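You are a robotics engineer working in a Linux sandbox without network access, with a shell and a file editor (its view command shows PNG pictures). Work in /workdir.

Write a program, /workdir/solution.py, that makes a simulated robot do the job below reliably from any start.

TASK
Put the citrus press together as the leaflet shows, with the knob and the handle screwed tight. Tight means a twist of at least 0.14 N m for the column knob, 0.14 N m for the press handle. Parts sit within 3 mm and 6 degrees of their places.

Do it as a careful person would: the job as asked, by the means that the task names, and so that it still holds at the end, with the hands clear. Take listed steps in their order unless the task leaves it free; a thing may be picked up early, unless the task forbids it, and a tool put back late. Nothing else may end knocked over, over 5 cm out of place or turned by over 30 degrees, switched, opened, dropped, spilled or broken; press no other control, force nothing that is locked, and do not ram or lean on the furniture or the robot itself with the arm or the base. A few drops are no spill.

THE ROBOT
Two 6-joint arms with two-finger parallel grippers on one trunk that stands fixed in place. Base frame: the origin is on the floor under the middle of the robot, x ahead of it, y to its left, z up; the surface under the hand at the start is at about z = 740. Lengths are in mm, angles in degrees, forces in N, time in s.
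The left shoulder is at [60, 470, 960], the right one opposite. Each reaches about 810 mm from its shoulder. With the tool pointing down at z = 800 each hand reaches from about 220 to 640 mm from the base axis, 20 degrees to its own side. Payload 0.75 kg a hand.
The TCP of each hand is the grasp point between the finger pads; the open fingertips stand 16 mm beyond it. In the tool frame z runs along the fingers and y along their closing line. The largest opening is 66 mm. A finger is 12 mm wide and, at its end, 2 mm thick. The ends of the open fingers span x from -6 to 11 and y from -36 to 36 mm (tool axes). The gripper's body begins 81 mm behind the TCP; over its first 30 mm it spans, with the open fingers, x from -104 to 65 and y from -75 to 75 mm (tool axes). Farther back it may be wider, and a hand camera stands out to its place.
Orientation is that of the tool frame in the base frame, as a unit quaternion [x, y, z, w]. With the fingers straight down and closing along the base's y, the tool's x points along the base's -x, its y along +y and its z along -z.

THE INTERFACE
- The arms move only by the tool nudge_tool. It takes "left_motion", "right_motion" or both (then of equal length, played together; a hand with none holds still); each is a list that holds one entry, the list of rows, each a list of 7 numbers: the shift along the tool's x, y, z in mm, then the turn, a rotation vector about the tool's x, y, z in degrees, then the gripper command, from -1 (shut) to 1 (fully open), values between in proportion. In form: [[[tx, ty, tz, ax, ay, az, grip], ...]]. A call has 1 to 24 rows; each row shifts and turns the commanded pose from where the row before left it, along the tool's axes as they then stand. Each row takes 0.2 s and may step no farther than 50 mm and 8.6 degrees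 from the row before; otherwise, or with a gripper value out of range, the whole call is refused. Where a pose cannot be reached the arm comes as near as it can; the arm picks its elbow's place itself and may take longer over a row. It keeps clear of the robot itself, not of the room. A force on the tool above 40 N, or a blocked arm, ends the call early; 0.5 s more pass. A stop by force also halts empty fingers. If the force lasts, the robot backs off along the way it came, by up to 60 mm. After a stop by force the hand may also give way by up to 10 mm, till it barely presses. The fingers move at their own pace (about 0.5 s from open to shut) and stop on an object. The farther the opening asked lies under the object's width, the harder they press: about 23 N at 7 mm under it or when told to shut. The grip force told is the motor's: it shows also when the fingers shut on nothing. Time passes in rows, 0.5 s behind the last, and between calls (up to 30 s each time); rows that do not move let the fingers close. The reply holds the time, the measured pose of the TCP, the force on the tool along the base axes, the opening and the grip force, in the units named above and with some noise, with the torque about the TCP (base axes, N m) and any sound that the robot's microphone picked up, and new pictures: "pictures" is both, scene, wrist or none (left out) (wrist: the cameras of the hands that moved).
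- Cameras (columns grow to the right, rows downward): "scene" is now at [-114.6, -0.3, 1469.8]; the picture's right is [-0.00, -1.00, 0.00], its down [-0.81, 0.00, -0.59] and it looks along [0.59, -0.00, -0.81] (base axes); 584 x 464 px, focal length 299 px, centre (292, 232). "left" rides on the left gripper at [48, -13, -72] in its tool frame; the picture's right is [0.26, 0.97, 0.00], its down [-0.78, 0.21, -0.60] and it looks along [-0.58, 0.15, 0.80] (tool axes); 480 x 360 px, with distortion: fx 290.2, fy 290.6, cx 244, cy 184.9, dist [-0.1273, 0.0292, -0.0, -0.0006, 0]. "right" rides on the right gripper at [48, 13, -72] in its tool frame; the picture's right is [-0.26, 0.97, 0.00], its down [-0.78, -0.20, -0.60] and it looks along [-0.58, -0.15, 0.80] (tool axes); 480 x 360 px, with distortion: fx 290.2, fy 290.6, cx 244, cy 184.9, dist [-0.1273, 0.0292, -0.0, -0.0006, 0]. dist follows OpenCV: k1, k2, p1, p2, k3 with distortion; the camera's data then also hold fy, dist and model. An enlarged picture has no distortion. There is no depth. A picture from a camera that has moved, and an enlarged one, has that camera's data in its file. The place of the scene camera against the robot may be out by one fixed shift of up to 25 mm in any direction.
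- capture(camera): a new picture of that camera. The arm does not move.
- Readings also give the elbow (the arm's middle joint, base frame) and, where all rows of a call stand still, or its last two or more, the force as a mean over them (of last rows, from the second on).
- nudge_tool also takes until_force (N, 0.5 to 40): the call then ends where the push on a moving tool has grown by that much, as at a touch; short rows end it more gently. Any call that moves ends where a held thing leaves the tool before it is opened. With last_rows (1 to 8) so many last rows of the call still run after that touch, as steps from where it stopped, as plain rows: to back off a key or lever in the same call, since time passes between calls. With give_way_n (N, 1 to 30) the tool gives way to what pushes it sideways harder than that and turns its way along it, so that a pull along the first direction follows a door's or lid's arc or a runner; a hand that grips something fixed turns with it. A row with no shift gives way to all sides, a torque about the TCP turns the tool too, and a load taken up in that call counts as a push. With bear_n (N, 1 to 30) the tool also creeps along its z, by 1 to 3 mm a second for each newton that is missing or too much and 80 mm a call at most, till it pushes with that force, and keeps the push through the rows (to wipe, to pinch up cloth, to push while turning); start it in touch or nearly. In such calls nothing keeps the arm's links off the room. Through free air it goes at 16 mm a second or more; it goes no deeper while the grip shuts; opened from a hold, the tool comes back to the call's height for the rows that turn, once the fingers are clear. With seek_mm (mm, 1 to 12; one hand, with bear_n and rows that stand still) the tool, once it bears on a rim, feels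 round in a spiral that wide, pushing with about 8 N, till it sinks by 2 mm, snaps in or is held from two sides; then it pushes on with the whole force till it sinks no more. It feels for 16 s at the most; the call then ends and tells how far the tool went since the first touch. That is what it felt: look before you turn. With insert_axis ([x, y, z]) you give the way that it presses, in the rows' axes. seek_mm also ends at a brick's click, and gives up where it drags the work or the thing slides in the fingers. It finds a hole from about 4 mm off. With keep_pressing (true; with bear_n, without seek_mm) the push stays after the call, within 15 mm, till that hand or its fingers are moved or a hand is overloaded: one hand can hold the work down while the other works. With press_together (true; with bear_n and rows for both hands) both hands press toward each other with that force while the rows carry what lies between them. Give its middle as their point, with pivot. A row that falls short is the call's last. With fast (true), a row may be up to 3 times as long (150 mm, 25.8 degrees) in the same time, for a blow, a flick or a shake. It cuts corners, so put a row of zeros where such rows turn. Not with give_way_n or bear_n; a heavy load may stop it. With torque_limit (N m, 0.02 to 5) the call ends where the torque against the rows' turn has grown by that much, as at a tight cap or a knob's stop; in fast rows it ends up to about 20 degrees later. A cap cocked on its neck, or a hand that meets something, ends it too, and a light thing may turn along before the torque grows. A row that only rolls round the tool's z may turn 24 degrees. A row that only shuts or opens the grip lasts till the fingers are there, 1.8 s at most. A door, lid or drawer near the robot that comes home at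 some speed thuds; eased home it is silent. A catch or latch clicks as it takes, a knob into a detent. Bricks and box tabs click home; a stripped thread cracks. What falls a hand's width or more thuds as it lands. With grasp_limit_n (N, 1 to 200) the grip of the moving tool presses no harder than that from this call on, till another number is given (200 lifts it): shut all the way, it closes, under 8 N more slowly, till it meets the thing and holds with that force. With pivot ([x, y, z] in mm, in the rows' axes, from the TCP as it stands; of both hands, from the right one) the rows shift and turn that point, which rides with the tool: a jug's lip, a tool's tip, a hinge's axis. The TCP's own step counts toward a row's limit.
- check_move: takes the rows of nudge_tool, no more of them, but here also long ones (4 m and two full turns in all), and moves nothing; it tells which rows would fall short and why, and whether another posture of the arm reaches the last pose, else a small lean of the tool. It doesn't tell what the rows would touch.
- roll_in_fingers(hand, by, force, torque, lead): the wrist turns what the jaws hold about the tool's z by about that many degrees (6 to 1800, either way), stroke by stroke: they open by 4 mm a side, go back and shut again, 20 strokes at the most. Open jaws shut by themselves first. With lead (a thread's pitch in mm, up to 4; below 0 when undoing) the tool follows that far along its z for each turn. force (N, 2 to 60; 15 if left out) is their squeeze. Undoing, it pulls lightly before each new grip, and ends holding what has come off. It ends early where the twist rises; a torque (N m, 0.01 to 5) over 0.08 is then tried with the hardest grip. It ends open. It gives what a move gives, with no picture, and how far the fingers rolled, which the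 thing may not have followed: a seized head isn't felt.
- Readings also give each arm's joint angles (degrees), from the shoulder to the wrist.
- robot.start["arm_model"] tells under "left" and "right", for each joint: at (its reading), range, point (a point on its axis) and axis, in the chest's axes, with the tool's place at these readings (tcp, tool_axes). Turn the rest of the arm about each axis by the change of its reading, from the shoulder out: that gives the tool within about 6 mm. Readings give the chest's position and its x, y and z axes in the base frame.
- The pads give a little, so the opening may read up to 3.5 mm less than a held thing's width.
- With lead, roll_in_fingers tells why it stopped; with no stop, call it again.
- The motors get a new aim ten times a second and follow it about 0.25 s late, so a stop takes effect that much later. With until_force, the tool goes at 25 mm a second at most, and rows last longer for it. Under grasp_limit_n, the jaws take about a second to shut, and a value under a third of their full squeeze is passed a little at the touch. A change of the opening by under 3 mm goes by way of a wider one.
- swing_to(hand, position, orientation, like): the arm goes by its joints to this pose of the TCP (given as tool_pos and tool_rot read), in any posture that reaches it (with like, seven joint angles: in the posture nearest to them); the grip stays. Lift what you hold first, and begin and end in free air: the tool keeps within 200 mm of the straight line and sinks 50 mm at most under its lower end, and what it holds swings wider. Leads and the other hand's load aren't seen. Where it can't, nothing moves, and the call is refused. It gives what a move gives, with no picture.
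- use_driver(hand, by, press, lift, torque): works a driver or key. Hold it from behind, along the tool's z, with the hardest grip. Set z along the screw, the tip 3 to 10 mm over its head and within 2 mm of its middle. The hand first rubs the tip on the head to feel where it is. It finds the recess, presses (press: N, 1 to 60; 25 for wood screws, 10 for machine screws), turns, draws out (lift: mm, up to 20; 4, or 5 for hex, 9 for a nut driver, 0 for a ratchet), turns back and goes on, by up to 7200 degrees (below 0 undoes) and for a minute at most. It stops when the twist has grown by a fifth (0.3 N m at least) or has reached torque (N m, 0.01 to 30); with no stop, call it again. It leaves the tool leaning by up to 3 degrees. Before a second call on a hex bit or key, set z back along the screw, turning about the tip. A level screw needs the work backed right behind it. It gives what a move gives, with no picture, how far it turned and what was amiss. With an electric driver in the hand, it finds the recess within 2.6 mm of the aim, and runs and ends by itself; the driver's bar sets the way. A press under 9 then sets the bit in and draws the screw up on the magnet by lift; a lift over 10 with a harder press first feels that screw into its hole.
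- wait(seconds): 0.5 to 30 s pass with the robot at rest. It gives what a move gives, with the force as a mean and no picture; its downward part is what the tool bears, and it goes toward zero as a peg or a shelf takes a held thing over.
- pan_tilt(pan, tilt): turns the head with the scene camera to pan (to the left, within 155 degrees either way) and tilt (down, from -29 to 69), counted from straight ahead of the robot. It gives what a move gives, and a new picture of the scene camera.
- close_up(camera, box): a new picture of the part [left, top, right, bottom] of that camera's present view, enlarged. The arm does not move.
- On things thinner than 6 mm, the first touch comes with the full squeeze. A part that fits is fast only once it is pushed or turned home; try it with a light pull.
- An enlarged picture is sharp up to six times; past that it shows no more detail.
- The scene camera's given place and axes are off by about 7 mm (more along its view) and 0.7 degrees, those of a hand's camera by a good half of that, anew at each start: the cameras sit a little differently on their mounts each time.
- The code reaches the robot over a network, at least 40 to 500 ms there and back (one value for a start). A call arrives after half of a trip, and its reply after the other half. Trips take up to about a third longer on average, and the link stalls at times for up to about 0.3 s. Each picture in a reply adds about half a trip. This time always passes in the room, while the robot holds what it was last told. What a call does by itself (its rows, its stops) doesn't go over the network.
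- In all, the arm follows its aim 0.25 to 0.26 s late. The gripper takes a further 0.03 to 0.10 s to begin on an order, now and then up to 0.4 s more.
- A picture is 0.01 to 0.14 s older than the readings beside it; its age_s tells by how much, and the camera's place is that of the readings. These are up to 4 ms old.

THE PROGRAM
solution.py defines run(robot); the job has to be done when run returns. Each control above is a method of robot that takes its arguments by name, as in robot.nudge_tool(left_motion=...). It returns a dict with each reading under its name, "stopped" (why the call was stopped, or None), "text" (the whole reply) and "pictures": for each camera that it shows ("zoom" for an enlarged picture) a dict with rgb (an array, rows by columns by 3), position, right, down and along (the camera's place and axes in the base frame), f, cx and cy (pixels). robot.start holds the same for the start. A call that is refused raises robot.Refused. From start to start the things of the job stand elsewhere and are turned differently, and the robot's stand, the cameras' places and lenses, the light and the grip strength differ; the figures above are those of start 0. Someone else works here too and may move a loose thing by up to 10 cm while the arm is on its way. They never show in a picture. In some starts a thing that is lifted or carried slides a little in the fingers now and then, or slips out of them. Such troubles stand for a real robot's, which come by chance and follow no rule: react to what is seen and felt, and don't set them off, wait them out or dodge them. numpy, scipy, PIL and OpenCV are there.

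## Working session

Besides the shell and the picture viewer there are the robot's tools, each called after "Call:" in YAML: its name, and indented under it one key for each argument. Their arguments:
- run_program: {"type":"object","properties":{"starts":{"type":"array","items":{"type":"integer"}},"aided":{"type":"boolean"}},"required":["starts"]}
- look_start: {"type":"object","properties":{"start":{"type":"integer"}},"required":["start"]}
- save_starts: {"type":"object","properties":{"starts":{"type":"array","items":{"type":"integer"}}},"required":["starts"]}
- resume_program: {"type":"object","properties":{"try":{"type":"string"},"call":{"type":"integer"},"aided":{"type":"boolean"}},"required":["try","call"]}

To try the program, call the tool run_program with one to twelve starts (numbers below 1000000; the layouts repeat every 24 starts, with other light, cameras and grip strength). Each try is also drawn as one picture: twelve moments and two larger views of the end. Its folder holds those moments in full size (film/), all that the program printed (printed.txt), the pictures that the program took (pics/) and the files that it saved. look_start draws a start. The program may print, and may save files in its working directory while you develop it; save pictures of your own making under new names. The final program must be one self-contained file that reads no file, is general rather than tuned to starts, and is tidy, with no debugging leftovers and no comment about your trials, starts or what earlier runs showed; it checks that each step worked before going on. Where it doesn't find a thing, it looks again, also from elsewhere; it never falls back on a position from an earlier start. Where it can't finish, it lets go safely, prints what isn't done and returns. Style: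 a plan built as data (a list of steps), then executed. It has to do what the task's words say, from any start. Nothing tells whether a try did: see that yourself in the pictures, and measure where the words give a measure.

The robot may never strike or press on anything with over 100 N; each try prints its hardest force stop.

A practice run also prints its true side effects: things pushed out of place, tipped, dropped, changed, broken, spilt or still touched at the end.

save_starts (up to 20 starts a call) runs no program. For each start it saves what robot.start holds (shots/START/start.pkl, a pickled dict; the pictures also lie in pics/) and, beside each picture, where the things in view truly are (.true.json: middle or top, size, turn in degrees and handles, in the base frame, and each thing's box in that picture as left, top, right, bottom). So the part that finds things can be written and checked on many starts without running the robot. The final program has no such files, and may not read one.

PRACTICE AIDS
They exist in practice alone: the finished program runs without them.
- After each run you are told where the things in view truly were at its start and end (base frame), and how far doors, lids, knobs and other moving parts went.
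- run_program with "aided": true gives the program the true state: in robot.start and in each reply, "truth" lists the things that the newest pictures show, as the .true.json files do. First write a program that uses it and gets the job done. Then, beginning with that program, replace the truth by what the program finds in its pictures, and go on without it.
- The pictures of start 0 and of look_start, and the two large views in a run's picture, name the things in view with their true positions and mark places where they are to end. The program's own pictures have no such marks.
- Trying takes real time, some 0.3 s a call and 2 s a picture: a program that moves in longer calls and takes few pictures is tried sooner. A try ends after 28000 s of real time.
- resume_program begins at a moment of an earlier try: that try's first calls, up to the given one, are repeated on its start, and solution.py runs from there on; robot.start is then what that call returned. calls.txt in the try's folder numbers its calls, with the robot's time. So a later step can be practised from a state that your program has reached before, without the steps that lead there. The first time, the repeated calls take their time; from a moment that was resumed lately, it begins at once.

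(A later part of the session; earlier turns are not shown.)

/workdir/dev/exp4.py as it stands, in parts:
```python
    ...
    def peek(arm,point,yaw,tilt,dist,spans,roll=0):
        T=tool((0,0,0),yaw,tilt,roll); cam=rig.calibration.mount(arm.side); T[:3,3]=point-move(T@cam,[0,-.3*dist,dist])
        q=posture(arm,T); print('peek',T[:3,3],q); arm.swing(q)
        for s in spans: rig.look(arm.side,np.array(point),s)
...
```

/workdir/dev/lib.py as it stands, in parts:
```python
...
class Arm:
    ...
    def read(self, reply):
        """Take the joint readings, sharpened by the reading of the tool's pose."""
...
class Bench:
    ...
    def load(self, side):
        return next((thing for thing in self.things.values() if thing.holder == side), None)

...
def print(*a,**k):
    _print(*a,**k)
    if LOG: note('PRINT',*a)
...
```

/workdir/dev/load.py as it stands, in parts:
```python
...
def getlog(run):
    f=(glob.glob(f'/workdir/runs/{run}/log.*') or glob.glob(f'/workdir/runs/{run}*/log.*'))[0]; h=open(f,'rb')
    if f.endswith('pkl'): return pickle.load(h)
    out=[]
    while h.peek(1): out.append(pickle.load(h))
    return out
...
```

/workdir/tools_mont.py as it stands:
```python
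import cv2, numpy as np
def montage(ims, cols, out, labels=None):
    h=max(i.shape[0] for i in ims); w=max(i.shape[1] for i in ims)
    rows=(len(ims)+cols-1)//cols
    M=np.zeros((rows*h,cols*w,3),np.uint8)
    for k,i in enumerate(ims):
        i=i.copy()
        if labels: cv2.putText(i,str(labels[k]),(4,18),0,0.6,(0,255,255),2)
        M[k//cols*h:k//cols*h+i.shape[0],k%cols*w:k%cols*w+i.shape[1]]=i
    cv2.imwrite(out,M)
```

Call:
run_program:
  starts: [7,14,17,18,23,0,1,3,5,8,9,11]
  aided: true

```text
start 7: the program ran to its end; ended at 2412 s after 1219 calls; force stops 0; side effects: none; picture: runs/031_start7/film.png
truly, at the start (base frame, mm): press base middle [435.0, 66.0, 874.0], turned -93.0 degrees; juice cup middle [352.0, -84.0, 768.0], turned -161.0 degrees; spacer sleeve middle [427.0, -47.0, 785.0], turned 102.0 degrees; ring bracket middle [411.0, 270.0, 754.0], turned -7.0 degrees; juice funnel middle [350.0, -196.0, 770.0], turned 95.0 degrees; strainer cone middle [359.0, -331.0, 761.0], turned 3.0 degrees; coil spring middle [532.0, 233.0, 777.0], turned -177.0 degrees; press head middle [475.0, 482.0, 768.0], turned 169.0 degrees; column knob middle [498.0, -86.0, 754.0], turned -172.0 degrees; press handle middle [548.0, -303.0, 789.0], turned 146.0 degrees; drying ring middle [350.0, -196.0, 760.0], turned 95.0 degrees; peg board middle [513.0, -264.0, 751.0], turned -106.0 degrees; leaflet middle [685.0, -212.0, 873.0], turned -90.0 degrees
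truly, at the end (base frame, mm): press base middle [436.0, 67.0, 874.0], turned -93.0 degrees; juice cup middle [402.0, 69.0, 784.0], turned -54.0 degrees; ring bracket middle [436.0, 67.0, 859.0], turned -93.0 degrees; juice funnel middle [401.0, 69.0, 844.0], turned 1.0 degrees; strainer cone middle [401.0, 71.0, 878.0], turned 107.0 degrees; coil spring middle [497.0, 64.0, 912.0], turned -139.0 degrees; press head middle [440.0, 67.0, 977.0], turned -93.0 degrees; column knob middle [497.0, 64.0, 1011.0], turned -162.0 degrees; press handle middle [411.0, 68.0, 1042.0], turned 158.0 degrees; yellow bitters bottle middle [273.0, -810.0, 807.0], turned 6.0 degrees; green bitters bottle middle [363.0, -810.0, 807.0], turned -6.0 degrees
With the strainer: the strainer is not where it was.
The press is put together.

start 14: the program ran to its end; ended at 2416 s after 1299 calls; force stops 1, the hardest at 40 N; side effects: none; picture: runs/031_start14/film.png
truly, at the start (base frame, mm): press base middle [432.0, 133.0, 874.0], turned -91.0 degrees; juice cup middle [361.0, -3.0, 768.0], turned -116.0 degrees; spacer sleeve middle [443.0, 460.0, 785.0], turned -60.0 degrees; ring bracket middle [455.0, 305.0, 754.0], turned -88.0 degrees; juice funnel middle [323.0, -230.0, 766.0], turned -99.0 degrees; strainer cone middle [479.0, -17.0, 761.0], turned -161.0 degrees; coil spring middle [633.0, 93.0, 777.0], turned -31.0 degrees; press head middle [655.0, 244.0, 768.0], turned 120.0 degrees; column knob middle [414.0, -253.0, 754.0], turned 3.0 degrees; press handle middle [444.0, -263.0, 752.0], turned -169.0 degrees; drying ring middle [353.0, -130.0, 760.0], turned 90.0 degrees; peg board middle [501.0, -195.0, 751.0], turned -85.0 degrees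; leaflet middle [676.0, -174.0, 873.0], turned -87.0 degrees
truly, at the end (base frame, mm): press base middle [432.0, 132.0, 874.0], turned -93.0 degrees; juice cup middle [398.0, 133.0, 784.0], turned -104.0 degrees; ring bracket middle [431.0, 132.0, 859.0], turned -93.0 degrees; juice funnel middle [398.0, 133.0, 844.0], turned 170.0 degrees; strainer cone middle [398.0, 132.0, 878.0], turned -91.0 degrees; coil spring middle [493.0, 129.0, 912.0], turned 50.0 degrees; press head middle [435.0, 132.0, 977.0], turned -93.0 degrees; column knob middle [492.0, 129.0, 1011.0], turned -1.0 degrees; press handle middle [406.0, 133.0, 1042.0], turned 8.0 degrees; yellow bitters bottle middle [273.0, -760.0, 807.0], turned 6.0 degrees; green bitters bottle middle [363.0, -760.0, 807.0], turned -6.0 degrees; red bitters bottle middle [273.0, -845.0, 807.0], turned -20.0 degrees; purple bitters bottle middle [363.0, -845.0, 807.0], turned 20.0 degrees
584 nudge_tool stopped in row 4 (left hand): the force on the tool passed its limit a None
With the head: the left arm stopped: stopped in row 4 (left hand): the force on the tool passed its limit at 40 N (the readings are from after the stop); the commanded pose is now the measured one.
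With the head: the hand has no room to put the head down.
With the knob: the hand has no room to put the knob down.
With the knob: the hand has no room to put the knob down.
The press is put together.

start 17: the program ran to its end; ended at 3827 s after 1902 calls; force stops 0; side effects: none; picture: runs/031_start17/film.png
truly, at the start (base frame, mm): press base middle [562.0, 15.0, 874.0], turned -94.0 degrees; juice cup middle [558.0, 138.0, 768.0], turned -92.0 degrees; spacer sleeve middle [490.0, 230.0, 785.0], turned -177.0 degrees; ring bracket middle [669.0, 223.0, 754.0], turned 175.0 degrees; juice funnel middle [425.0, -131.0, 764.0], turned 35.0 degrees; strainer cone middle [561.0, -155.0, 761.0], turned 178.0 degrees; coil spring middle [402.0, 104.0, 777.0], turned -112.0 degrees; press head middle [429.0, 424.0, 768.0], turned 122.0 degrees; column knob middle [552.0, -373.0, 754.0], turned 17.0 degrees; press handle middle [604.0, -393.0, 789.0], turned -20.0 degrees; drying ring middle [453.0, -230.0, 760.0], turned 90.0 degrees; peg board middle [598.0, -295.0, 751.0], turned -90.0 degrees
truly, at the end (base frame, mm): press base middle [561.0, 2.0, 874.0], turned -106.0 degrees; juice cup middle [527.0, 11.0, 784.0], turned -91.0 degrees; ring bracket middle [561.0, 1.0, 859.0], turned -106.0 degrees; juice funnel middle [529.0, 12.0, 844.0], turned -63.0 degrees; strainer cone middle [529.0, 13.0, 878.0], turned -133.0 degrees; coil spring middle [619.0, -16.0, 912.0], turned 79.0 degrees; press head middle [565.0, 1.0, 977.0], turned -106.0 degrees; column knob middle [620.0, -15.0, 1011.0], turned 45.0 degrees; press handle middle [537.0, 9.0, 1042.0], turned 4.0 degrees; blue glass cloth middle [357.0, 814.0, 755.0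]; yellow bitters bottle middle [373.0, -860.0, 807.0], turned 7.0 degrees
128 nudge_tool stopped in row 8 (left hand): the held thing left the tool; the comman None
With the sleeve: the left arm stopped: stopped in row 8 (left hand): the held thing left the tool; the commanded pose is now the measured one.
Also, the sleeve is not in the hand.
356 nudge_tool stopped in row 14 (left hand): the held thing left the tool; the comma None
With the bracket: the left arm stopped: stopped in row 14 (left hand): the held thing left the tool; the commanded pose is now the measured one.
Also, the bracket is not in the hand.
With the bracket: the bracket is not at its place.
With the bracket: the left arm cannot reach.
With the bracket: the hand has no room to put the bracket down.
782 nudge_tool stopped in row 9 (right hand): the held thing left the tool; the comma None
With the spring: the right arm stopped: stopped in row 9 (right hand): the held thing left the tool; the commanded pose is now the measured one.
Also, the spring is not in the hand.
With the spring: the spring is not at its place.
The press is put together.

start 18: the program ran to its end; ended at 2581 s after 1262 calls; force stops 0; side effects: none; picture: runs/031_start18/film.png
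truly, at the start (base frame, mm): press base middle [393.0, 130.0, 874.0], turned -98.0 degrees; juice cup middle [362.0, -14.0, 768.0], turned -110.0 degrees; spacer sleeve middle [384.0, 492.0, 785.0], turned 170.0 degrees; ring bracket middle [404.0, 339.0, 754.0], turned -117.0 degrees; juice funnel middle [336.0, -163.0, 770.0], turned 95.0 degrees; strainer cone middle [465.0, -62.0, 761.0], turned 94.0 degrees; coil spring middle [572.0, 318.0, 777.0], turned -153.0 degrees; press head middle [611.0, 480.0, 768.0], turned -91.0 degrees; column knob middle [402.0, -166.0, 754.0], turned 16.0 degrees; press handle middle [424.0, -238.0, 789.0], turned 166.0 degrees; drying ring middle [336.0, -163.0, 760.0], turned 95.0 degrees; peg board middle [498.0, -195.0, 751.0], turned -90.0 degrees; leaflet middle [651.0, -173.0, 873.0], turned -88.0 degrees
truly, at the end (base frame, mm): press base middle [394.0, 131.0, 874.0], turned -98.0 degrees; juice cup middle [359.0, 134.0, 784.0], turned -101.0 degrees; spacer sleeve middle [454.0, 122.0, 801.0], turned -8.0 degrees; ring bracket middle [393.0, 131.0, 859.0], turned -98.0 degrees; juice funnel middle [359.0, 135.0, 845.0], turned -113.0 degrees; strainer cone middle [358.0, 136.0, 878.0], turned -176.0 degrees; coil spring middle [454.0, 122.0, 912.0], turned 132.0 degrees; press head middle [397.0, 130.0, 976.0], turned -98.0 degrees; column knob middle [453.0, 122.0, 1011.0], turned 49.0 degrees; press handle middle [368.0, 134.0, 1042.0], turned -161.0 degrees; yellow bitters bottle middle [273.0, -760.0, 807.0], turned 7.0 degrees; green bitters bottle middle [363.0, -760.0, 807.0], turned -6.0 degrees; red bitters bottle middle [273.0, -845.0, 807.0], turned -19.0 degrees; purple bitters bottle middle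 [363.0, -845.0, 807.0], turned 20.0 degrees
With the knob: the hand has no room to put the knob down.
With the knob: the hand has no room to put the knob down.
The press is put together.

start 23: the program ran to its end; ended at 2630 s after 1332 calls; force stops 2, the hardest at 40 N; side effects: none; picture: runs/031_start23/film.png
truly, at the start (base frame, mm): press base middle [495.0, -69.0, 874.0], turned -87.0 degrees; juice cup middle [345.0, -10.0, 768.0], turned 170.0 degrees; spacer sleeve middle [573.0, 82.0, 785.0], turned 97.0 degrees; ring bracket middle [687.0, 122.0, 754.0], turned -161.0 degrees; juice funnel middle [381.0, -407.0, 766.0], turned -177.0 degrees; strainer cone middle [529.0, -218.0, 761.0], turned 76.0 degrees; coil spring middle [415.0, 313.0, 777.0], turned -123.0 degrees; press head middle [618.0, 337.0, 768.0], turned -165.0 degrees; column knob middle [405.0, -348.0, 756.0], turned -156.0 degrees; press handle middle [575.0, -304.0, 789.0], turned 176.0 degrees; drying ring middle [403.0, -280.0, 760.0], turned 90.0 degrees; peg board middle [529.0, -350.0, 751.0], turned -90.0 degrees; leaflet middle [725.0, -301.0, 873.0], turned -90.0 degrees
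truly, at the end (base frame, mm): press base middle [498.0, -74.0, 874.0], turned -91.0 degrees; juice cup middle [466.0, -72.0, 784.0], turned 165.0 degrees; ring bracket middle [498.0, -74.0, 859.0], turned -91.0 degrees; juice funnel middle [465.0, -73.0, 844.0], turned -43.0 degrees; strainer cone middle [465.0, -73.0, 878.0], turned 166.0 degrees; coil spring middle [559.0, -76.0, 912.0], turned -155.0 degrees; press head middle [501.0, -74.0, 977.0], turned -91.0 degrees; column knob middle [558.0, -76.0, 1011.0], turned -61.0 degrees; press handle middle [472.0, -74.0, 1042.0], turned 131.0 degrees; blue glass cloth middle [308.0, 764.0, 755.0]
278 swing_to stopped (left hand): the held thing left the tool; the commanded pose  None
With the bracket: the left arm stopped: stopped (left hand): the held thing left the tool; the commanded pose is now the measured one.
Also, the bracket is not in the hand.
644 nudge_tool stopped in row 5 (right hand): the force on the tool passed its limit  None
With the head: the right arm stopped: stopped in row 5 (right hand): the force on the tool passed its limit at 40 N (the readings are from after the stop); the commanded pose is now the measured one.
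650 nudge_tool stopped in row 5 (right hand): the force on the tool passed its limit  None
With the head: the right arm stopped: stopped in row 5 (right hand): the force on the tool passed its limit at 40 N (the readings are from after the stop); the commanded pose is now the measured one.
The press is put together.

start 0: the program ran to its end; ended at 2705 s after 1229 calls; force stops 0; side effects: none; picture: runs/031_start0/film.png
truly, at the start (base frame, mm): press base middle [500.0, 18.0, 874.0], turned -81.0 degrees; juice cup middle [322.0, 28.0, 768.0], turned 64.0 degrees; spacer sleeve middle [571.0, 224.0, 785.0], turned -171.0 degrees; ring bracket middle [440.0, 262.0, 754.0], turned -110.0 degrees; juice funnel middle [410.0, -329.0, 764.0], turned -159.0 degrees; strainer cone middle [548.0, -146.0, 761.0], turned 117.0 degrees; coil spring middle [663.0, 152.0, 777.0], turned -63.0 degrees; press head middle [498.0, 421.0, 768.0], turned -90.0 degrees; column knob middle [449.0, -144.0, 754.0], turned -97.0 degrees; press handle middle [559.0, -395.0, 789.0], turned -16.0 degrees; drying ring middle [381.0, -229.0, 760.0], turned 90.0 degrees; peg board middle [548.0, -295.0, 751.0], turned -90.0 degrees
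truly, at the end (base frame, mm): press base middle [500.0, 18.0, 874.0], turned -81.0 degrees; juice cup middle [467.0, 14.0, 784.0], turned 115.0 degrees; ring bracket middle [499.0, 19.0, 859.0], turned -81.0 degrees; juice funnel middle [467.0, 13.0, 844.0], turned -49.0 degrees; strainer cone middle [467.0, 13.0, 878.0], turned 155.0 degrees; press head middle [503.0, 19.0, 977.0], turned -81.0 degrees; column knob middle [559.0, 28.0, 1011.0], turned -17.0 degrees; press handle middle [474.0, 14.0, 1042.0], turned 58.0 degrees; yellow bitters bottle middle [323.0, -860.0, 807.0], turned 6.0 degrees; blue glass cloth middle [308.0, 814.0, 755.0]
With the cup: the cup is not where it was.
The press is put together.

start 1: the program ran to its end; ended at 2477 s after 1287 calls; force stops 0; side effects: none; picture: runs/031_start1/film.png
truly, at the start (base frame, mm): press base middle [451.0, -30.0, 874.0], turned -90.0 degrees; juice cup middle [317.0, -167.0, 768.0], turned -87.0 degrees; spacer sleeve middle [599.0, 35.0, 785.0], turned 58.0 degrees; ring bracket middle [567.0, 252.0, 754.0], turned 85.0 degrees; juice funnel middle [339.0, -311.0, 770.0], turned 85.0 degrees; strainer cone middle [479.0, -186.0, 761.0], turned 152.0 degrees; coil spring middle [292.0, 67.0, 777.0], turned 111.0 degrees; press head middle [381.0, 329.0, 768.0], turned 4.0 degrees; column knob middle [435.0, -388.0, 754.0], turned 109.0 degrees; press handle middle [543.0, -462.0, 789.0], turned 97.0 degrees; drying ring middle [339.0, -311.0, 760.0], turned 85.0 degrees; peg board middle [498.0, -345.0, 751.0], turned -90.0 degrees; leaflet middle [676.0, -323.0, 873.0], turned -89.0 degrees
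truly, at the end (base frame, mm): press base middle [452.0, -34.0, 874.0], turned -93.0 degrees; juice cup middle [418.0, -32.0, 784.0], turned 79.0 degrees; ring bracket middle [452.0, -33.0, 859.0], turned -93.0 degrees; juice funnel middle [419.0, -33.0, 844.0], turned -48.0 degrees; strainer cone middle [419.0, -33.0, 878.0], turned -135.0 degrees; coil spring middle [513.0, -36.0, 912.0], turned 127.0 degrees; press head middle [456.0, -34.0, 977.0], turned -93.0 degrees; column knob middle [513.0, -36.0, 1011.0], turned 119.0 degrees; press handle middle [427.0, -33.0, 1042.0], turned 69.0 degrees; blue glass cloth middle [258.0, 764.0, 755.0]; drying ring middle [339.0, -311.0, 760.0], turned 85.0 degrees
The press is put together.

start 3: the program ran to its end; ended at 2605 s after 1200 calls; force stops 0; side effects: none; picture: runs/031_start3/film.png
truly, at the start (base frame, mm): press base middle [451.0, 70.0, 874.0], turned -90.0 degrees; juice cup middle [330.0, -58.0, 768.0], turned -108.0 degrees; spacer sleeve middle [316.0, 116.0, 785.0], turned -78.0 degrees; ring bracket middle [428.0, 267.0, 754.0], turned 47.0 degrees; juice funnel middle [332.0, -280.0, 764.0], turned -172.0 degrees; strainer cone middle [478.0, -100.0, 761.0], turned 152.0 degrees; coil spring middle [593.0, 213.0, 777.0], turned 42.0 degrees; press head middle [446.0, 427.0, 768.0], turned -92.0 degrees; column knob middle [455.0, -369.0, 754.0], turned -147.0 degrees; press handle middle [532.0, -344.0, 789.0], turned 85.0 degrees; drying ring middle [353.0, -180.0, 760.0], turned 90.0 degrees; peg board middle [498.0, -245.0, 751.0], turned -90.0 degrees; leaflet middle [671.0, -223.0, 873.0], turned -87.0 degrees
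truly, at the end (base frame, mm): press base middle [451.0, 70.0, 874.0], turned -90.0 degrees; juice cup middle [418.0, 70.0, 784.0], turned -90.0 degrees; ring bracket middle [451.0, 71.0, 859.0], turned -90.0 degrees; juice funnel middle [418.0, 72.0, 845.0], turned -48.0 degrees; strainer cone middle [418.0, 72.0, 878.0], turned -119.0 degrees; coil spring middle [512.0, 70.0, 912.0], turned 52.0 degrees; press head middle [454.0, 70.0, 976.0], turned -90.0 degrees; column knob middle [512.0, 71.0, 1011.0], turned -104.0 degrees; press handle middle [425.0, 70.0, 1042.0], turned 151.0 degrees; yellow bitters bottle middle [273.0, -810.0, 807.0], turned 6.0 degrees; green bitters bottle middle [363.0, -810.0, 807.0], turned -6.0 degrees
The press is put together.

start 5: the program ran to its end; ended at 2287 s after 1207 calls; force stops 0; side effects: none; picture: runs/031_start5/film.png
truly, at the start (base frame, mm): press base middle [451.0, 120.0, 874.0], turned -90.0 degrees; juice cup middle [659.0, 193.0, 768.0], turned 166.0 degrees; spacer sleeve middle [298.0, 144.0, 785.0], turned 119.0 degrees; ring bracket middle [378.0, 360.0, 754.0], turned -131.0 degrees; juice funnel middle [334.0, -78.0, 770.0], turned 102.0 degrees; strainer cone middle [549.0, 277.0, 761.0], turned -166.0 degrees; coil spring middle [559.0, 438.0, 777.0], turned 108.0 degrees; press head middle [455.0, 535.0, 768.0], turned -81.0 degrees; column knob middle [464.0, -47.0, 754.0], turned -42.0 degrees; press handle middle [335.0, 14.0, 789.0], turned -76.0 degrees; drying ring middle [334.0, -78.0, 760.0], turned 102.0 degrees; peg board middle [495.0, -142.0, 751.0], turned -99.0 degrees; leaflet middle [654.0, -181.0, 873.0], turned -89.0 degrees
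truly, at the end (base frame, mm): press base middle [451.0, 120.0, 874.0], turned -90.0 degrees; juice cup middle [417.0, 119.0, 784.0], turned -162.0 degrees; ring bracket middle [450.0, 120.0, 859.0], turned -90.0 degrees; juice funnel middle [415.0, 120.0, 844.0], turned 179.0 degrees; strainer cone middle [414.0, 119.0, 878.0], turned 153.0 degrees; coil spring middle [511.0, 120.0, 912.0], turned 171.0 degrees; press head middle [454.0, 120.0, 977.0], turned -90.0 degrees; column knob middle [511.0, 120.0, 1011.0], turned -37.0 degrees; press handle middle [425.0, 119.0, 1043.0], turned -94.0 degrees; yellow bitters bottle middle [273.0, -760.0, 807.0], turned 6.0 degrees; green bitters bottle middle [363.0, -760.0, 807.0], turned -6.0 degrees; red bitters bottle middle [273.0, -845.0, 807.0], turned -20.0 degrees; purple bitters bottle middle [363.0, -845.0, 807.0], turned 20.0 degrees
The press is put together.

start 8: the program ran to its end; ended at 2318 s after 1121 calls; force stops 0; side effects: none; picture: runs/031_start8/film.png
truly, at the start (base frame, mm): press base middle [418.0, 47.0, 874.0], turned -81.0 degrees; juice cup middle [342.0, 235.0, 768.0], turned 16.0 degrees; spacer sleeve middle [685.0, 293.0, 785.0], turned 73.0 degrees; ring bracket middle [406.0, 351.0, 754.0], turned -93.0 degrees; juice funnel middle [364.0, -159.0, 770.0], turned 82.0 degrees; strainer cone middle [481.0, -101.0, 761.0], turned 92.0 degrees; coil spring middle [548.0, 197.0, 777.0], turned 117.0 degrees; press head middle [469.0, 508.0, 768.0], turned -107.0 degrees; column knob middle [542.0, -359.0, 754.0], turned -47.0 degrees; press handle middle [486.0, -242.0, 801.0], turned -133.0 degrees; drying ring middle [364.0, -159.0, 760.0], turned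 82.0 degrees; peg board middle [512.0, -250.0, 751.0], turned -94.0 degrees; leaflet middle [684.0, -176.0, 873.0], turned -90.0 degrees
truly, at the end (base frame, mm): press base middle [418.0, 47.0, 874.0], turned -81.0 degrees; juice cup middle [386.0, 42.0, 784.0], turned 17.0 degrees; ring bracket middle [418.0, 47.0, 859.0], turned -81.0 degrees; juice funnel middle [384.0, 42.0, 844.0], turned -11.0 degrees; strainer cone middle [383.0, 41.0, 878.0], turned 115.0 degrees; coil spring middle [478.0, 57.0, 912.0], turned 180.0 degrees; press head middle [422.0, 48.0, 977.0], turned -81.0 degrees; column knob middle [478.0, 57.0, 1011.0], turned -26.0 degrees; press handle middle [393.0, 43.0, 1042.0], turned 158.0 degrees; yellow bitters bottle middle [273.0, -810.0, 807.0], turned 6.0 degrees; green bitters bottle middle [363.0, -810.0, 807.0], turned -6.0 degrees
The press is put together.

start 9: the program ran to its end; ended at 3016 s after 1339 calls; force stops 0; side effects: none; picture: runs/031_start9/film.png
truly, at the start (base frame, mm): press base middle [450.0, 120.0, 874.0], turned -90.0 degrees; juice cup middle [298.0, 41.0, 768.0], turned -65.0 degrees; spacer sleeve middle [564.0, 240.0, 785.0], turned 105.0 degrees; ring bracket middle [379.0, 298.0, 754.0], turned 116.0 degrees; juice funnel middle [388.0, -159.0, 770.0], turned 77.0 degrees; strainer cone middle [466.0, -31.0, 761.0], turned 78.0 degrees; coil spring middle [599.0, 308.0, 777.0], turned -36.0 degrees; press head middle [431.0, 479.0, 768.0], turned -63.0 degrees; column knob middle [528.0, -316.0, 754.0], turned 129.0 degrees; press handle middle [546.0, -164.0, 789.0], turned -170.0 degrees; drying ring middle [388.0, -159.0, 760.0], turned 77.0 degrees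; peg board middle [498.0, -175.0, 751.0], turned -89.0 degrees; leaflet middle [681.0, -148.0, 873.0], turned -89.0 degrees
truly, at the end (base frame, mm): press base middle [450.0, 120.0, 874.0], turned -90.0 degrees; juice cup middle [416.0, 120.0, 784.0], turned -45.0 degrees; ring bracket middle [450.0, 120.0, 859.0], turned -90.0 degrees; juice funnel middle [415.0, 120.0, 844.0], turned -158.0 degrees; strainer cone middle [413.0, 120.0, 878.0], turned 158.0 degrees; coil spring middle [511.0, 120.0, 912.0], turned -100.0 degrees; press head middle [454.0, 120.0, 977.0], turned -90.0 degrees; column knob middle [511.0, 120.0, 1011.0], turned -12.0 degrees; press handle middle [425.0, 120.0, 1042.0], turned -134.0 degrees; yellow bitters bottle middle [273.0, -760.0, 807.0], turned 7.0 degrees; green bitters bottle middle [363.0, -760.0, 807.0], turned -6.0 degrees; red bitters bottle middle [273.0, -845.0, 807.0], turned -19.0 degrees; purple bitters bottle middle [363.0, -845.0, 807.0], turned 20.0 degrees
With the cup: the cup is not where it was.
442 nudge_tool stopped in row 1 (right hand): the held thing left the tool; the comma None
With the strainer: the right arm stopped: stopped in row 1 (right hand): the held thing left the tool; the commanded pose is now the measured one.
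Also, the strainer is not in the hand.
The press is put together.

start 11: the program ran to its end; ended at 2476 s after 1249 calls; force stops 0; side effects: none; picture: runs/031_start11/film.png
truly, at the start (base frame, mm): press base middle [451.0, 70.0, 874.0], turned -90.0 degrees; juice cup middle [377.0, -55.0, 768.0], turned -3.0 degrees; spacer sleeve middle [306.0, 56.0, 785.0], turned -87.0 degrees; ring bracket middle [447.0, 295.0, 754.0], turned -146.0 degrees; juice funnel middle [375.0, -278.0, 766.0], turned -13.0 degrees; strainer cone middle [485.0, -110.0, 761.0], turned 111.0 degrees; coil spring middle [635.0, 249.0, 777.0], turned 14.0 degrees; press head middle [389.0, 498.0, 768.0], turned -30.0 degrees; column knob middle [555.0, -215.0, 755.0], turned 73.0 degrees; press handle middle [503.0, -346.0, 789.0], turned 135.0 degrees; drying ring middle [353.0, -180.0, 760.0], turned 90.0 degrees; peg board middle [498.0, -245.0, 751.0], turned -90.0 degrees; leaflet middle [688.0, -173.0, 873.0], turned -90.0 degrees
truly, at the end (base frame, mm): press base middle [450.0, 69.0, 874.0], turned -91.0 degrees; juice cup middle [416.0, 69.0, 784.0], turned -21.0 degrees; ring bracket middle [449.0, 69.0, 859.0], turned -91.0 degrees; juice funnel middle [415.0, 71.0, 844.0], turned 145.0 degrees; strainer cone middle [416.0, 71.0, 878.0], turned -159.0 degrees; coil spring middle [510.0, 68.0, 912.0], turned -56.0 degrees; press head middle [453.0, 69.0, 977.0], turned -91.0 degrees; column knob middle [510.0, 68.0, 1011.0], turned 94.0 degrees; press handle middle [424.0, 68.0, 1043.0], turned -178.0 degrees; yellow bitters bottle middle [273.0, -810.0, 807.0], turned 6.0 degrees; green bitters bottle middle [363.0, -810.0,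 807.0], turned -6.0 degrees
559 nudge_tool stopped in row 14 (left hand): the held thing left the tool; the comma None
With the head: the left arm stopped: stopped in row 14 (left hand): the held thing left the tool; the commanded pose is now the measured one.
Also, the head is not in the hand.
With the head: the head is not at its place.
The press is put together.
```

```bash
cd /workdir && ls runs/031_start9 | grep -v fit_ ; cat dev/load.py; python3 - <<'E'
import sys; sys.path.insert(0,'dev')
from load import getlog
L=getlog('031_start9')
t={}
for n,k,r in L:
    for x in r.get('truth',[]): t[x['name']]=x
for k,v in t.items(): print(v)
E
cat start0/pics/*.true.json 2>/dev/null | head -c 1500; ls start0 start0/pics
```

```text
calls.txt
film
film.png
log.stream
notes.txt
pics
printed.txt
solution.py
state_bracket_on.pkl
state_cup_on.pkl
state_funnel_on.pkl
state_handle_down.pkl
state_handle_on.pkl
state_handle_tight.pkl
state_head_on.pkl
state_knob_down.pkl
state_knob_on.pkl
state_knob_tight.pkl
state_sleeve_on.pkl
state_spring_on.pkl
state_start.pkl
state_strainer_on.pkl
import pickle,sys,time,os,glob
sys.path.insert(0,'/workdir/dev'); sys.path.insert(0,'/workdir')
from lib import *
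from tools_mont import montage
np.set_printoptions(precision=2,suppress=True,linewidth=170)
class Fake:
    def __init__(s,start): s.start=start
def getlog(run):
    f=(glob.glob(f'/workdir/runs/{run}/log.*') or glob.glob(f'/workdir/runs/{run}*/log.*'))[0]; h=open(f,'rb')
    if f.endswith('pkl'): return pickle.load(h)
    out=[]
    while h.peek(1): out.append(pickle.load(h))
    return out
def load(run,calibrate=True):
    LOG=getlog(run); run=os.path.basename(glob.glob(f'/workdir/runs/{run}*')[0])
    rig=Rig(Fake(LOG[0][2])); cal=rig.calibration
    scene=[];looks=[];truth={}
    for i,(n,k,r) in enumerate(LOG):
        if 'left_tool_pos' in r:
            for a in rig.arms.values(): a.read(r)
        for t in r.get('truth',[]): truth.setdefault(t['name'],t)
        if n=='start': continue
        for cam,p in r.get('pictures',{}).items():
            v=View(p); v.index=i; v.kind=cam
            if cam=='zoom': cam=k['camera']
            if cam!='scene': looks.append(v)
            elif v.kind=='zoom': scene.append(v)
            rig.placed(v,cam)
    f=f'/workdir/runs/{run}/cal.npy'
    if calibrate and os.path.exists(f): cal.assume(np.load(f))
    elif calibrate:
        t=time.time(); g=cal.adjust(scene[:3],looks[:50] if run.startswith('004') else looks[:12 if run<'008' else 16]); np.save(f,cal.errors); print(run,g,round(time.time()-t,1),'s')
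    for v in scene+looks: cal.place(v)
    return cal,scene,looks,truth
def trace(run,side):
    """per call: commanded joints per row and reading after"""
    LOG=getlog(run); rig=Rig(Fake(LOG[0][2])); a=rig.arms[side]; aim=a.reading; out=[]
    for i,(n,k,r) in enumerate(LOG):
        aims=None
        if n=='swing_to' and k['hand']==side: aim=np.array(k['like'])[JOINTS]; aims=[aim]
        if n=='nudge_tool' and side+'_motion' in k:
            aims=[]
            for row in k[side+'_motion'][0]: aim=a.told_chain.solve(a.told_chain.tool(aim)@from_twist(row[:6]),aim); aims.append(aim)
        if 'left_tool_pos' in r: a.read(r); out.append((i,n,r['t'],aims,aim,a.reading,r))
    return out
def gam(v,g=.7): return (255*(v.rgb[...,::-1]/255.)**g).astype(np.uint8)
{'name': 'press base', 'centre': [450.0, 120.0, 874.0], 'size': [138.0, 195.0, 268.0], 'yaw': -90.0, 'tilt': 0, 'foot_top_z': [740.0, 1008.0]}
{'name': 'juice cup', 'centre': [416.0, 120.0, 784.0], 'size': [58.0, 58.0, 56.0], 'yaw': -45.0, 'tilt': 0, 'foot_top_z': [756.0, 812.0]}
{'name': 'spacer sleeve', 'centre': [511.0, 120.0, 801.0], 'size': [36.0, 36.0, 90.0], 'yaw': 0.0, 'tilt': 0, 'foot_top_z': [756.0, 846.0]}
{'name': 'ring bracket', 'centre': [450.0, 120.0, 859.0], 'size': [96.0, 164.0, 28.0], 'yaw': -90.0, 'tilt': 1, 'foot_top_z': [843.0, 875.0]}
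{'name': 'juice funnel', 'centre': [415.0, 120.0, 844.0], 'size': [93.0, 93.0, 52.0], 'yaw': -158.0, 'tilt': 1, 'foot_top_z': [817.0, 871.0]}
{'name': 'strainer cone', 'centre': [413.0, 120.0, 878.0], 'size': [83.0, 83.0, 43.0], 'yaw': 158.0, 'tilt': 1, 'foot_top_z': [855.0, 900.0]}
{'name': 'coil spring', 'centre': [511.0, 120.0, 912.0], 'size': [36.0, 36.0, 75.0], 'yaw': -100.0, 'tilt': 1, 'foot_top_z': [874.0, 950.0]}
{'name': 'press head', 'centre': [454.0, 120.0, 977.0], 'size': [80.0, 156.0, 56.0], 'yaw': -90.0, 'tilt': 1, 'foot_top_z': [947.0, 1006.0]}
{'name': 'column knob', 'centre': [511.0, 120.0, 1011.0], 'size': [34.0, 34.0, 29.0], 'yaw': -12.0, 'tilt': 0, 'foot_top_z': [996.0, 1025.0]}
{'name': 'press handle', 'centre': [425.0, 120.0, 1042.0], 'size': [27.0, 27.0, 98.0], 'yaw': -134.0, 'tilt': 1, 'foot_top_z': [993.0, 1092.0]}
{'name': 'drying ring', 'centre': [388.0, -159.0, 760.0], 'size': [98.0, 98.0, 40.0], 'yaw': 77.0, 'tilt': 0, 'foot_top_z': [740.0, 780.0]}
{'name': 'peg board', 'centre': [498.0, -175.0, 751.0], 'size': [130.0, 70.0, 22.0], 'yaw': -89.0, 'tilt': 0, 'foot_top_z': [740.0, 762.0]}
{'name': 'leaflet', 'centre': [681.0, -148.0, 873.0], 'size': [420.0, 193.0, 265.0], 'yaw': -89.0, 'tilt': 0, 'foot_top_z': [740.0, 1005.0]}
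{'name': 'yellow bitters bottle', 'centre': [273.0, -760.0, 807.0], 'size': [47.0, 47.0, 135.0], 'yaw': 7.0, 'tilt': 0, 'foot_top_z': [740.0, 875.0]}
{'name': 'green bitters bottle', 'centre': [363.0, -760.0, 807.0], 'size': [47.0, 47.0, 135.0], 'yaw': -6.0, 'tilt': 0, 'foot_top_z': [740.0, 875.0]}
{'name': 'purple bitters bottle', 'centre': [363.0, -845.0, 807.0], 'size': [47.0, 47.0, 135.0], 'yaw': 20.0, 'tilt': 0, 'foot_top_z': [740.0, 875.0]}
{'name': 'red bitters bottle', 'centre': [273.0, -845.0, 807.0], 'size': [47.0, 47.0, 135.0], 'yaw': -19.0, 'tilt': 0, 'foot_top_z': [740.0, 875.0]}
{'name': 'red napkin', 'centre': [477.0, 919.0, 758.0], 'corners': [[392.0, 903.0, 744.0], [505.0, 819.0, 741.0], [559.0, 979.0, 743.0], [513.0, 1036.0, 742.0]], 'top_z': 797.0}
{'name': 'blue glass cloth', 'centre': [257.0, 914.0, 755.0], 'corners': [[154.0, 864.0, 759.0], [267.0, 800.0, 741.0], [394.0, 886.0, 741.0], [326.0, 1035.0, 746.0]], 'top_z': 785.0}
start0:
pics

start0/pics:
000_left.json
000_left.png
000_right.json
000_right.png
000_scene.json
000_scene.png
```

View /workdir/runs/031_start9/film.png

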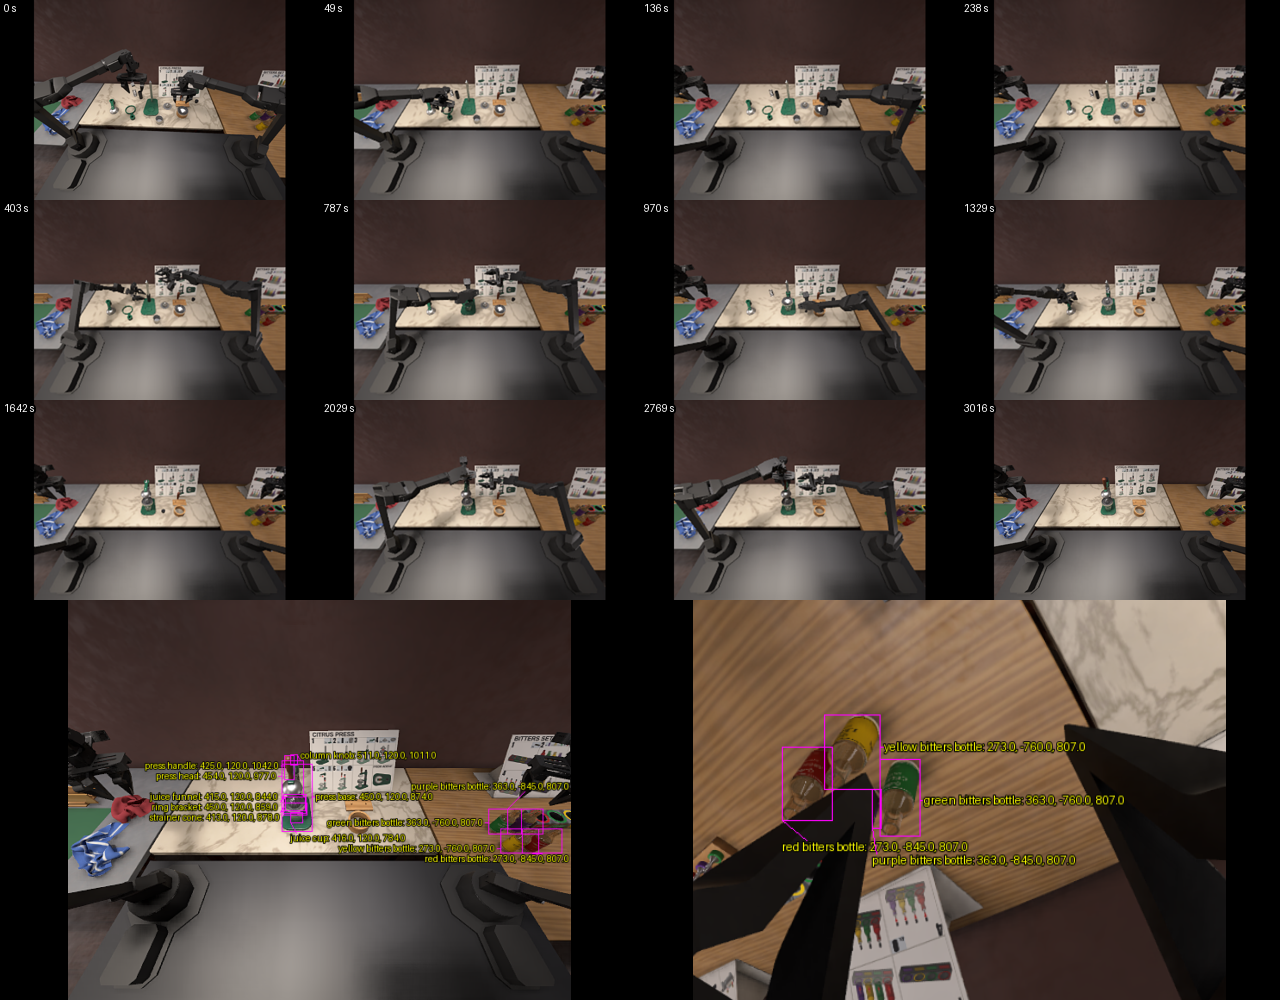

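```bash
cd /workdir && cat > dev/ends.py <<'E'
import sys,glob,pickle; sys.path.insert(0,'dev')
import numpy as np
np.set_printoptions(precision=1,suppress=True,linewidth=200)
def truths(d):
    h=open(d+'/log.stream','rb'); t={}
    while h.peek(1):
        n,k,r=pickle.load(h)
        for x in r.get('truth',[]): t[x['name']]=x
    return t
for run in sys.argv[1:]:
  for d in sorted(glob.glob(f'runs/{run}_*')):
    if 'put together' not in open(d+'/printed.txt').read(): continue
    t=truths(d); b=t['press base']; a=np.radians(b['yaw']-90); R=np.array([[np.cos(a),np.sin(a)],[-np.sin(a),np.cos(a)]])
    out=[]
    for k,x in (('spacer sleeve',0),('juice cup',95),('juice funnel',95),('strainer cone',95),('coil spring',0),('column knob',0),('press handle',85)):
        p=R@(np.array(t[k]['centre'][:2])-b['centre'][:2])+[60.3-x,0]; out.append(f"{k.split()[1][:3]} {p[0]:4.1f} {p[1]:4.1f} {t[k]['centre'][2]:.0f} t{t[k]['tilt']}")
    print(d[5:].ljust(12),' | '.join(out))
E
python3 dev/ends.py 030 031; grep -h "sight strainer" runs/031_start9/notes.txt runs/031_start5/notes.txt;  grep -h "sight funnel" runs/031_start9/notes.txt runs/031_start5/notes.txt
```

```text
030_start10  sle -0.7  0.1 801 t0 | cup -0.7 -0.6 784 t0 | fun -1.7  1.4 844 t1 | con -1.7  2.4 878 t1 | spr -0.7  1.1 912 t1 | kno -0.7  0.1 1011 t0 | han  0.3  0.6 1042 t1
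030_start13  sle  0.3  0.0 801 t0 | cup -1.7  1.0 784 t0 | fun  0.3 -1.0 844 t1 | con  1.3 -2.0 878 t1 | spr  0.3  0.0 912 t1 | kno  0.3  0.0 1011 t0 | han  1.3  1.0 1042 t1
030_start16  sle  0.3  0.0 801 t0 | cup -0.7  1.0 784 t0 | fun  0.3  1.0 844 t1 | con  1.3  1.0 878 t1 | spr  0.3  0.0 912 t1 | kno  0.3  0.0 1011 t0 | han  1.3  1.0 1042 t1
030_start2   sle  0.3 -1.1 801 t0 | cup -0.7 -0.8 784 t0 | fun -0.7 -0.8 844 t1 | con -0.7  0.2 878 t1 | spr  0.3 -1.1 912 t1 | kno  0.3 -0.1 1011 t0 | han  1.3  0.9 1043 t1
030_start21  sle -0.7  1.1 801 t0 | cup -1.6  1.8 784 t0 | fun -0.7 -1.2 844 t1 | con -0.8 -2.2 878 t1 | spr  0.3  1.1 912 t1 | kno -0.7  1.1 1011 t0 | han  0.4  1.1 1042 t1
030_start4   sle  0.1  0.2 801 t0 | cup -0.6  0.0 784 t0 | fun  0.4 -0.1 844 t1 | con  2.5  0.8 878 t1 | spr  0.1  0.2 912 t1 | kno  0.1  0.2 1011 t0 | han  1.5  0.7 1042 t1
030_start6   sle  0.2 -0.2 801 t0 | cup -1.6 -0.7 784 t0 | fun -0.6 -0.6 844 t1 | con  1.4 -0.5 878 t1 | spr  0.2 -0.2 912 t1 | kno  0.2 -0.2 1011 t0 | han  1.3  0.8 1042 t1
031_start0   sle  0.5 -0.6 801 t0 | cup -1.5 -1.2 784 t0 | fun -1.3 -0.2 844 t1 | con -1.3 -0.2 878 t1 | spr  0.5 -0.6 912 t1 | kno  0.5 -0.6 1011 t0 | han  1.6 -0.1 1042 t1
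031_start1   sle -0.8 -0.2 801 t0 | cup -0.6 -0.2 784 t0 | fun -1.7  0.7 844 t1 | con -1.7  0.7 878 t1 | spr -0.7 -1.2 912 t1 | kno -0.7 -1.2 1011 t0 | han  0.3  0.3 1042 t1
031_start11  sle  0.3 -0.0 801 t0 | cup -0.7  0.6 784 t0 | fun  0.3 -1.4 844 t1 | con -0.7 -1.4 878 t1 | spr  0.3 -0.0 912 t1 | kno  0.3 -0.0 1011 t0 | han  1.3  1.5 1043 t1
031_start14  sle  0.2 -0.1 801 t0 | cup -0.7  0.8 784 t0 | fun -0.7  0.8 844 t1 | con -0.7  1.8 878 t1 | spr -0.8 -0.2 912 t1 | kno  0.2 -0.1 1011 t0 | han  1.3  0.4 1042 t1
031_start17  sle -1.1  0.1 801 t0 | cup  0.5  0.7 784 t0 | fun -1.2 -0.8 844 t1 | con -0.9 -1.8 878 t1 | spr -0.4  1.3 912 t1 | kno -1.1  0.1 1011 t0 | han  0.3 -0.1 1042 t1
031_start18  sle -0.4  0.6 801 t0 | cup  0.4  1.9 784 t0 | fun  0.5  0.9 845 t1 | con  1.6  0.1 878 t1 | spr -0.4  0.6 912 t1 | kno  0.6  0.7 1011 t0 | han  1.5  0.6 1042 t1
031_start23  sle -0.7  0.9 801 t0 | cup -2.7 -1.4 784 t0 | fun -1.7 -0.4 844 t1 | con -1.7 -0.4 878 t1 | spr -0.7  0.9 912 t1 | kno  0.3  1.0 1011 t0 | han  1.3  0.5 1042 t1
031_start3   sle -0.7 -1.0 801 t0 | cup -1.7 -0.0 784 t0 | fun -1.7 -2.0 845 t1 | con -1.7 -2.0 878 t1 | spr -0.7  0.0 912 t1 | kno -0.7 -1.0 1011 t0 | han  1.3 -0.0 1042 t1
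031_start5   sle  0.3  0.0 801 t0 | cup -0.7  1.0 784 t0 | fun  1.3 -0.0 844 t1 | con  2.3  1.0 878 t1 | spr  0.3  0.0 912 t1 | kno  0.3  0.0 1011 t0 | han  1.3  1.0 1043 t1
031_start7   sle -0.8 -0.2 801 t0 | cup -0.6 -0.2 784 t0 | fun  0.4 -0.2 844 t1 | con  0.5 -2.2 878 t1 | spr -0.8 -0.2 912 t1 | kno -0.8 -0.2 1011 t0 | han  0.3  0.3 1042 t1
031_start8   sle -0.5 -0.5 801 t0 | cup -2.3 -0.1 784 t0 | fun -0.3 -0.4 844 t1 | con  0.8  0.5 878 t1 | spr -0.5 -0.5 912 t1 | kno -0.5 -0.5 1011 t0 | han  0.6  0.0 1042 t1
031_start9   sle -0.7  0.0 801 t0 | cup -0.7 -0.0 784 t0 | fun  0.3 -0.0 844 t1 | con  2.3 -0.0 878 t1 | spr -0.7  0.0 912 t1 | kno -0.7  0.0 1011 t0 | han  0.3 -0.0 1042 t1
496 1112s sight strainer [-2.7  0.9 34.3  1.   0.5 -0. ] moved [ 0.9 -0.  -1.2  2.1] [-2.1 -1.  -2.1  0.4] like 49/45/22 38/38/0
501 1118s sight strainer [-1.1  0.1 23.6  0.1  0.1 -0. ] moved [-0.2 -0.3  0.1  0.2] [-0.1  0.1 -0.7  0.1] like 61/40/32 54/19/5
507 1126s sight strainer [ 0.2  0.6  5.   0.6 -0.5  0. ] moved [0.2 0.1 0.  1.7] [ 0.2 -0.1 -0.6  0.4] like 55/34/20 62/17/32
514 1138s sight strainer [ 1.  -0.1  0.7  1.7  2.2 -0. ] moved [-0.8  1.4  0.3  2.8] [-0.1 -0.5  0.4  0.3] like 56/42 64/45
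441 767s sight strainer [-1.8  2.2 39.1 -0.2 -0.2 -0. ] moved [ 0.1  0.3 -1.   2.7] [-1.1 -0.3 -1.4  0.2] like 57/37/35 41/31/34
446 771s sight strainer [ 0.8 -0.3 20.6 -0.3 -0.1 -0. ] moved [-0.  -0.1  0.5  0.5] [ 0.   0.2 -0.7  0. ] like 66/51/40 47/40/36
452 778s sight strainer [ 0.2 -0.2  4.4 -0.5 -1.1 -0. ] moved [0.5 0.2 0.3 1.5] [ 0.3 -0.2 -0.3  0.3] like 49/30/35 52/44/38
459 786s sight strainer [-0.1  0.9  0.7 -0.2  0.8  0. ] moved [-0.5  0.1  0.3  0.8] [ 0.1 -0.   0.4  0.4] like 47/27 56/41
398 881s sight funnel [-2.5  0.9 45.1 -0.6 -1.2 -0. ] moved [ 0.2  0.2 -0.   1. ] [-2.5 -0.4 -0.6  0.2] like 43/39 48/0
402 889s sight funnel [ 0.1  2.4 19.2  0.2 -0.3 -0. ] moved [-0.2 -0.3  0.   0.2] [-0.2  0.1 -0.2  0.2] like 46/50 42/0
407 897s sight funnel [ 0.7  0.7  5.3  0.1 -0.4 -0. ] moved [0.1 0.1 0.1 0.8] [ 0.   0.2 -0.1  0.1] like 48/50 41/0
413 907s sight funnel [-0.1 -1.6 -1.2 -0.1  0.6 -0. ] moved [-0.1 -0.4 -0.5  0.6] [ 0.7 -1.8 -0.1  0.5] like 66 45
378 666s sight funnel [-2.5  2.8 45.9  2.5  3.   0. ] moved [0.4 0.2 0.1 1.2] [-0.4  0.3 -0.2  0.1] like 42/56 43/0
382 671s sight funnel [ 0.7 -2.  23.  -0.4 -0.2  0. ] moved [-0.2 -0.4  0.4  0.5] [-0.2 -0.3  0.1  0. ] like 48/62 51/14
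387 677s sight funnel [ 1.1  0.5  5.1  0.1 -0.5 -0. ] moved [ 0.2  0.3 -0.2  0.8] [ 0.1  0.3 -0.   0. ] like 45/54 33/0
393 684s sight funnel [-1.1 -0.3 -2.2  0.2  1.6  0. ] moved [ 0.1 -0.4  0.7  1.6] [-0.1 -0.3  0.   0.1] like 50 40
```

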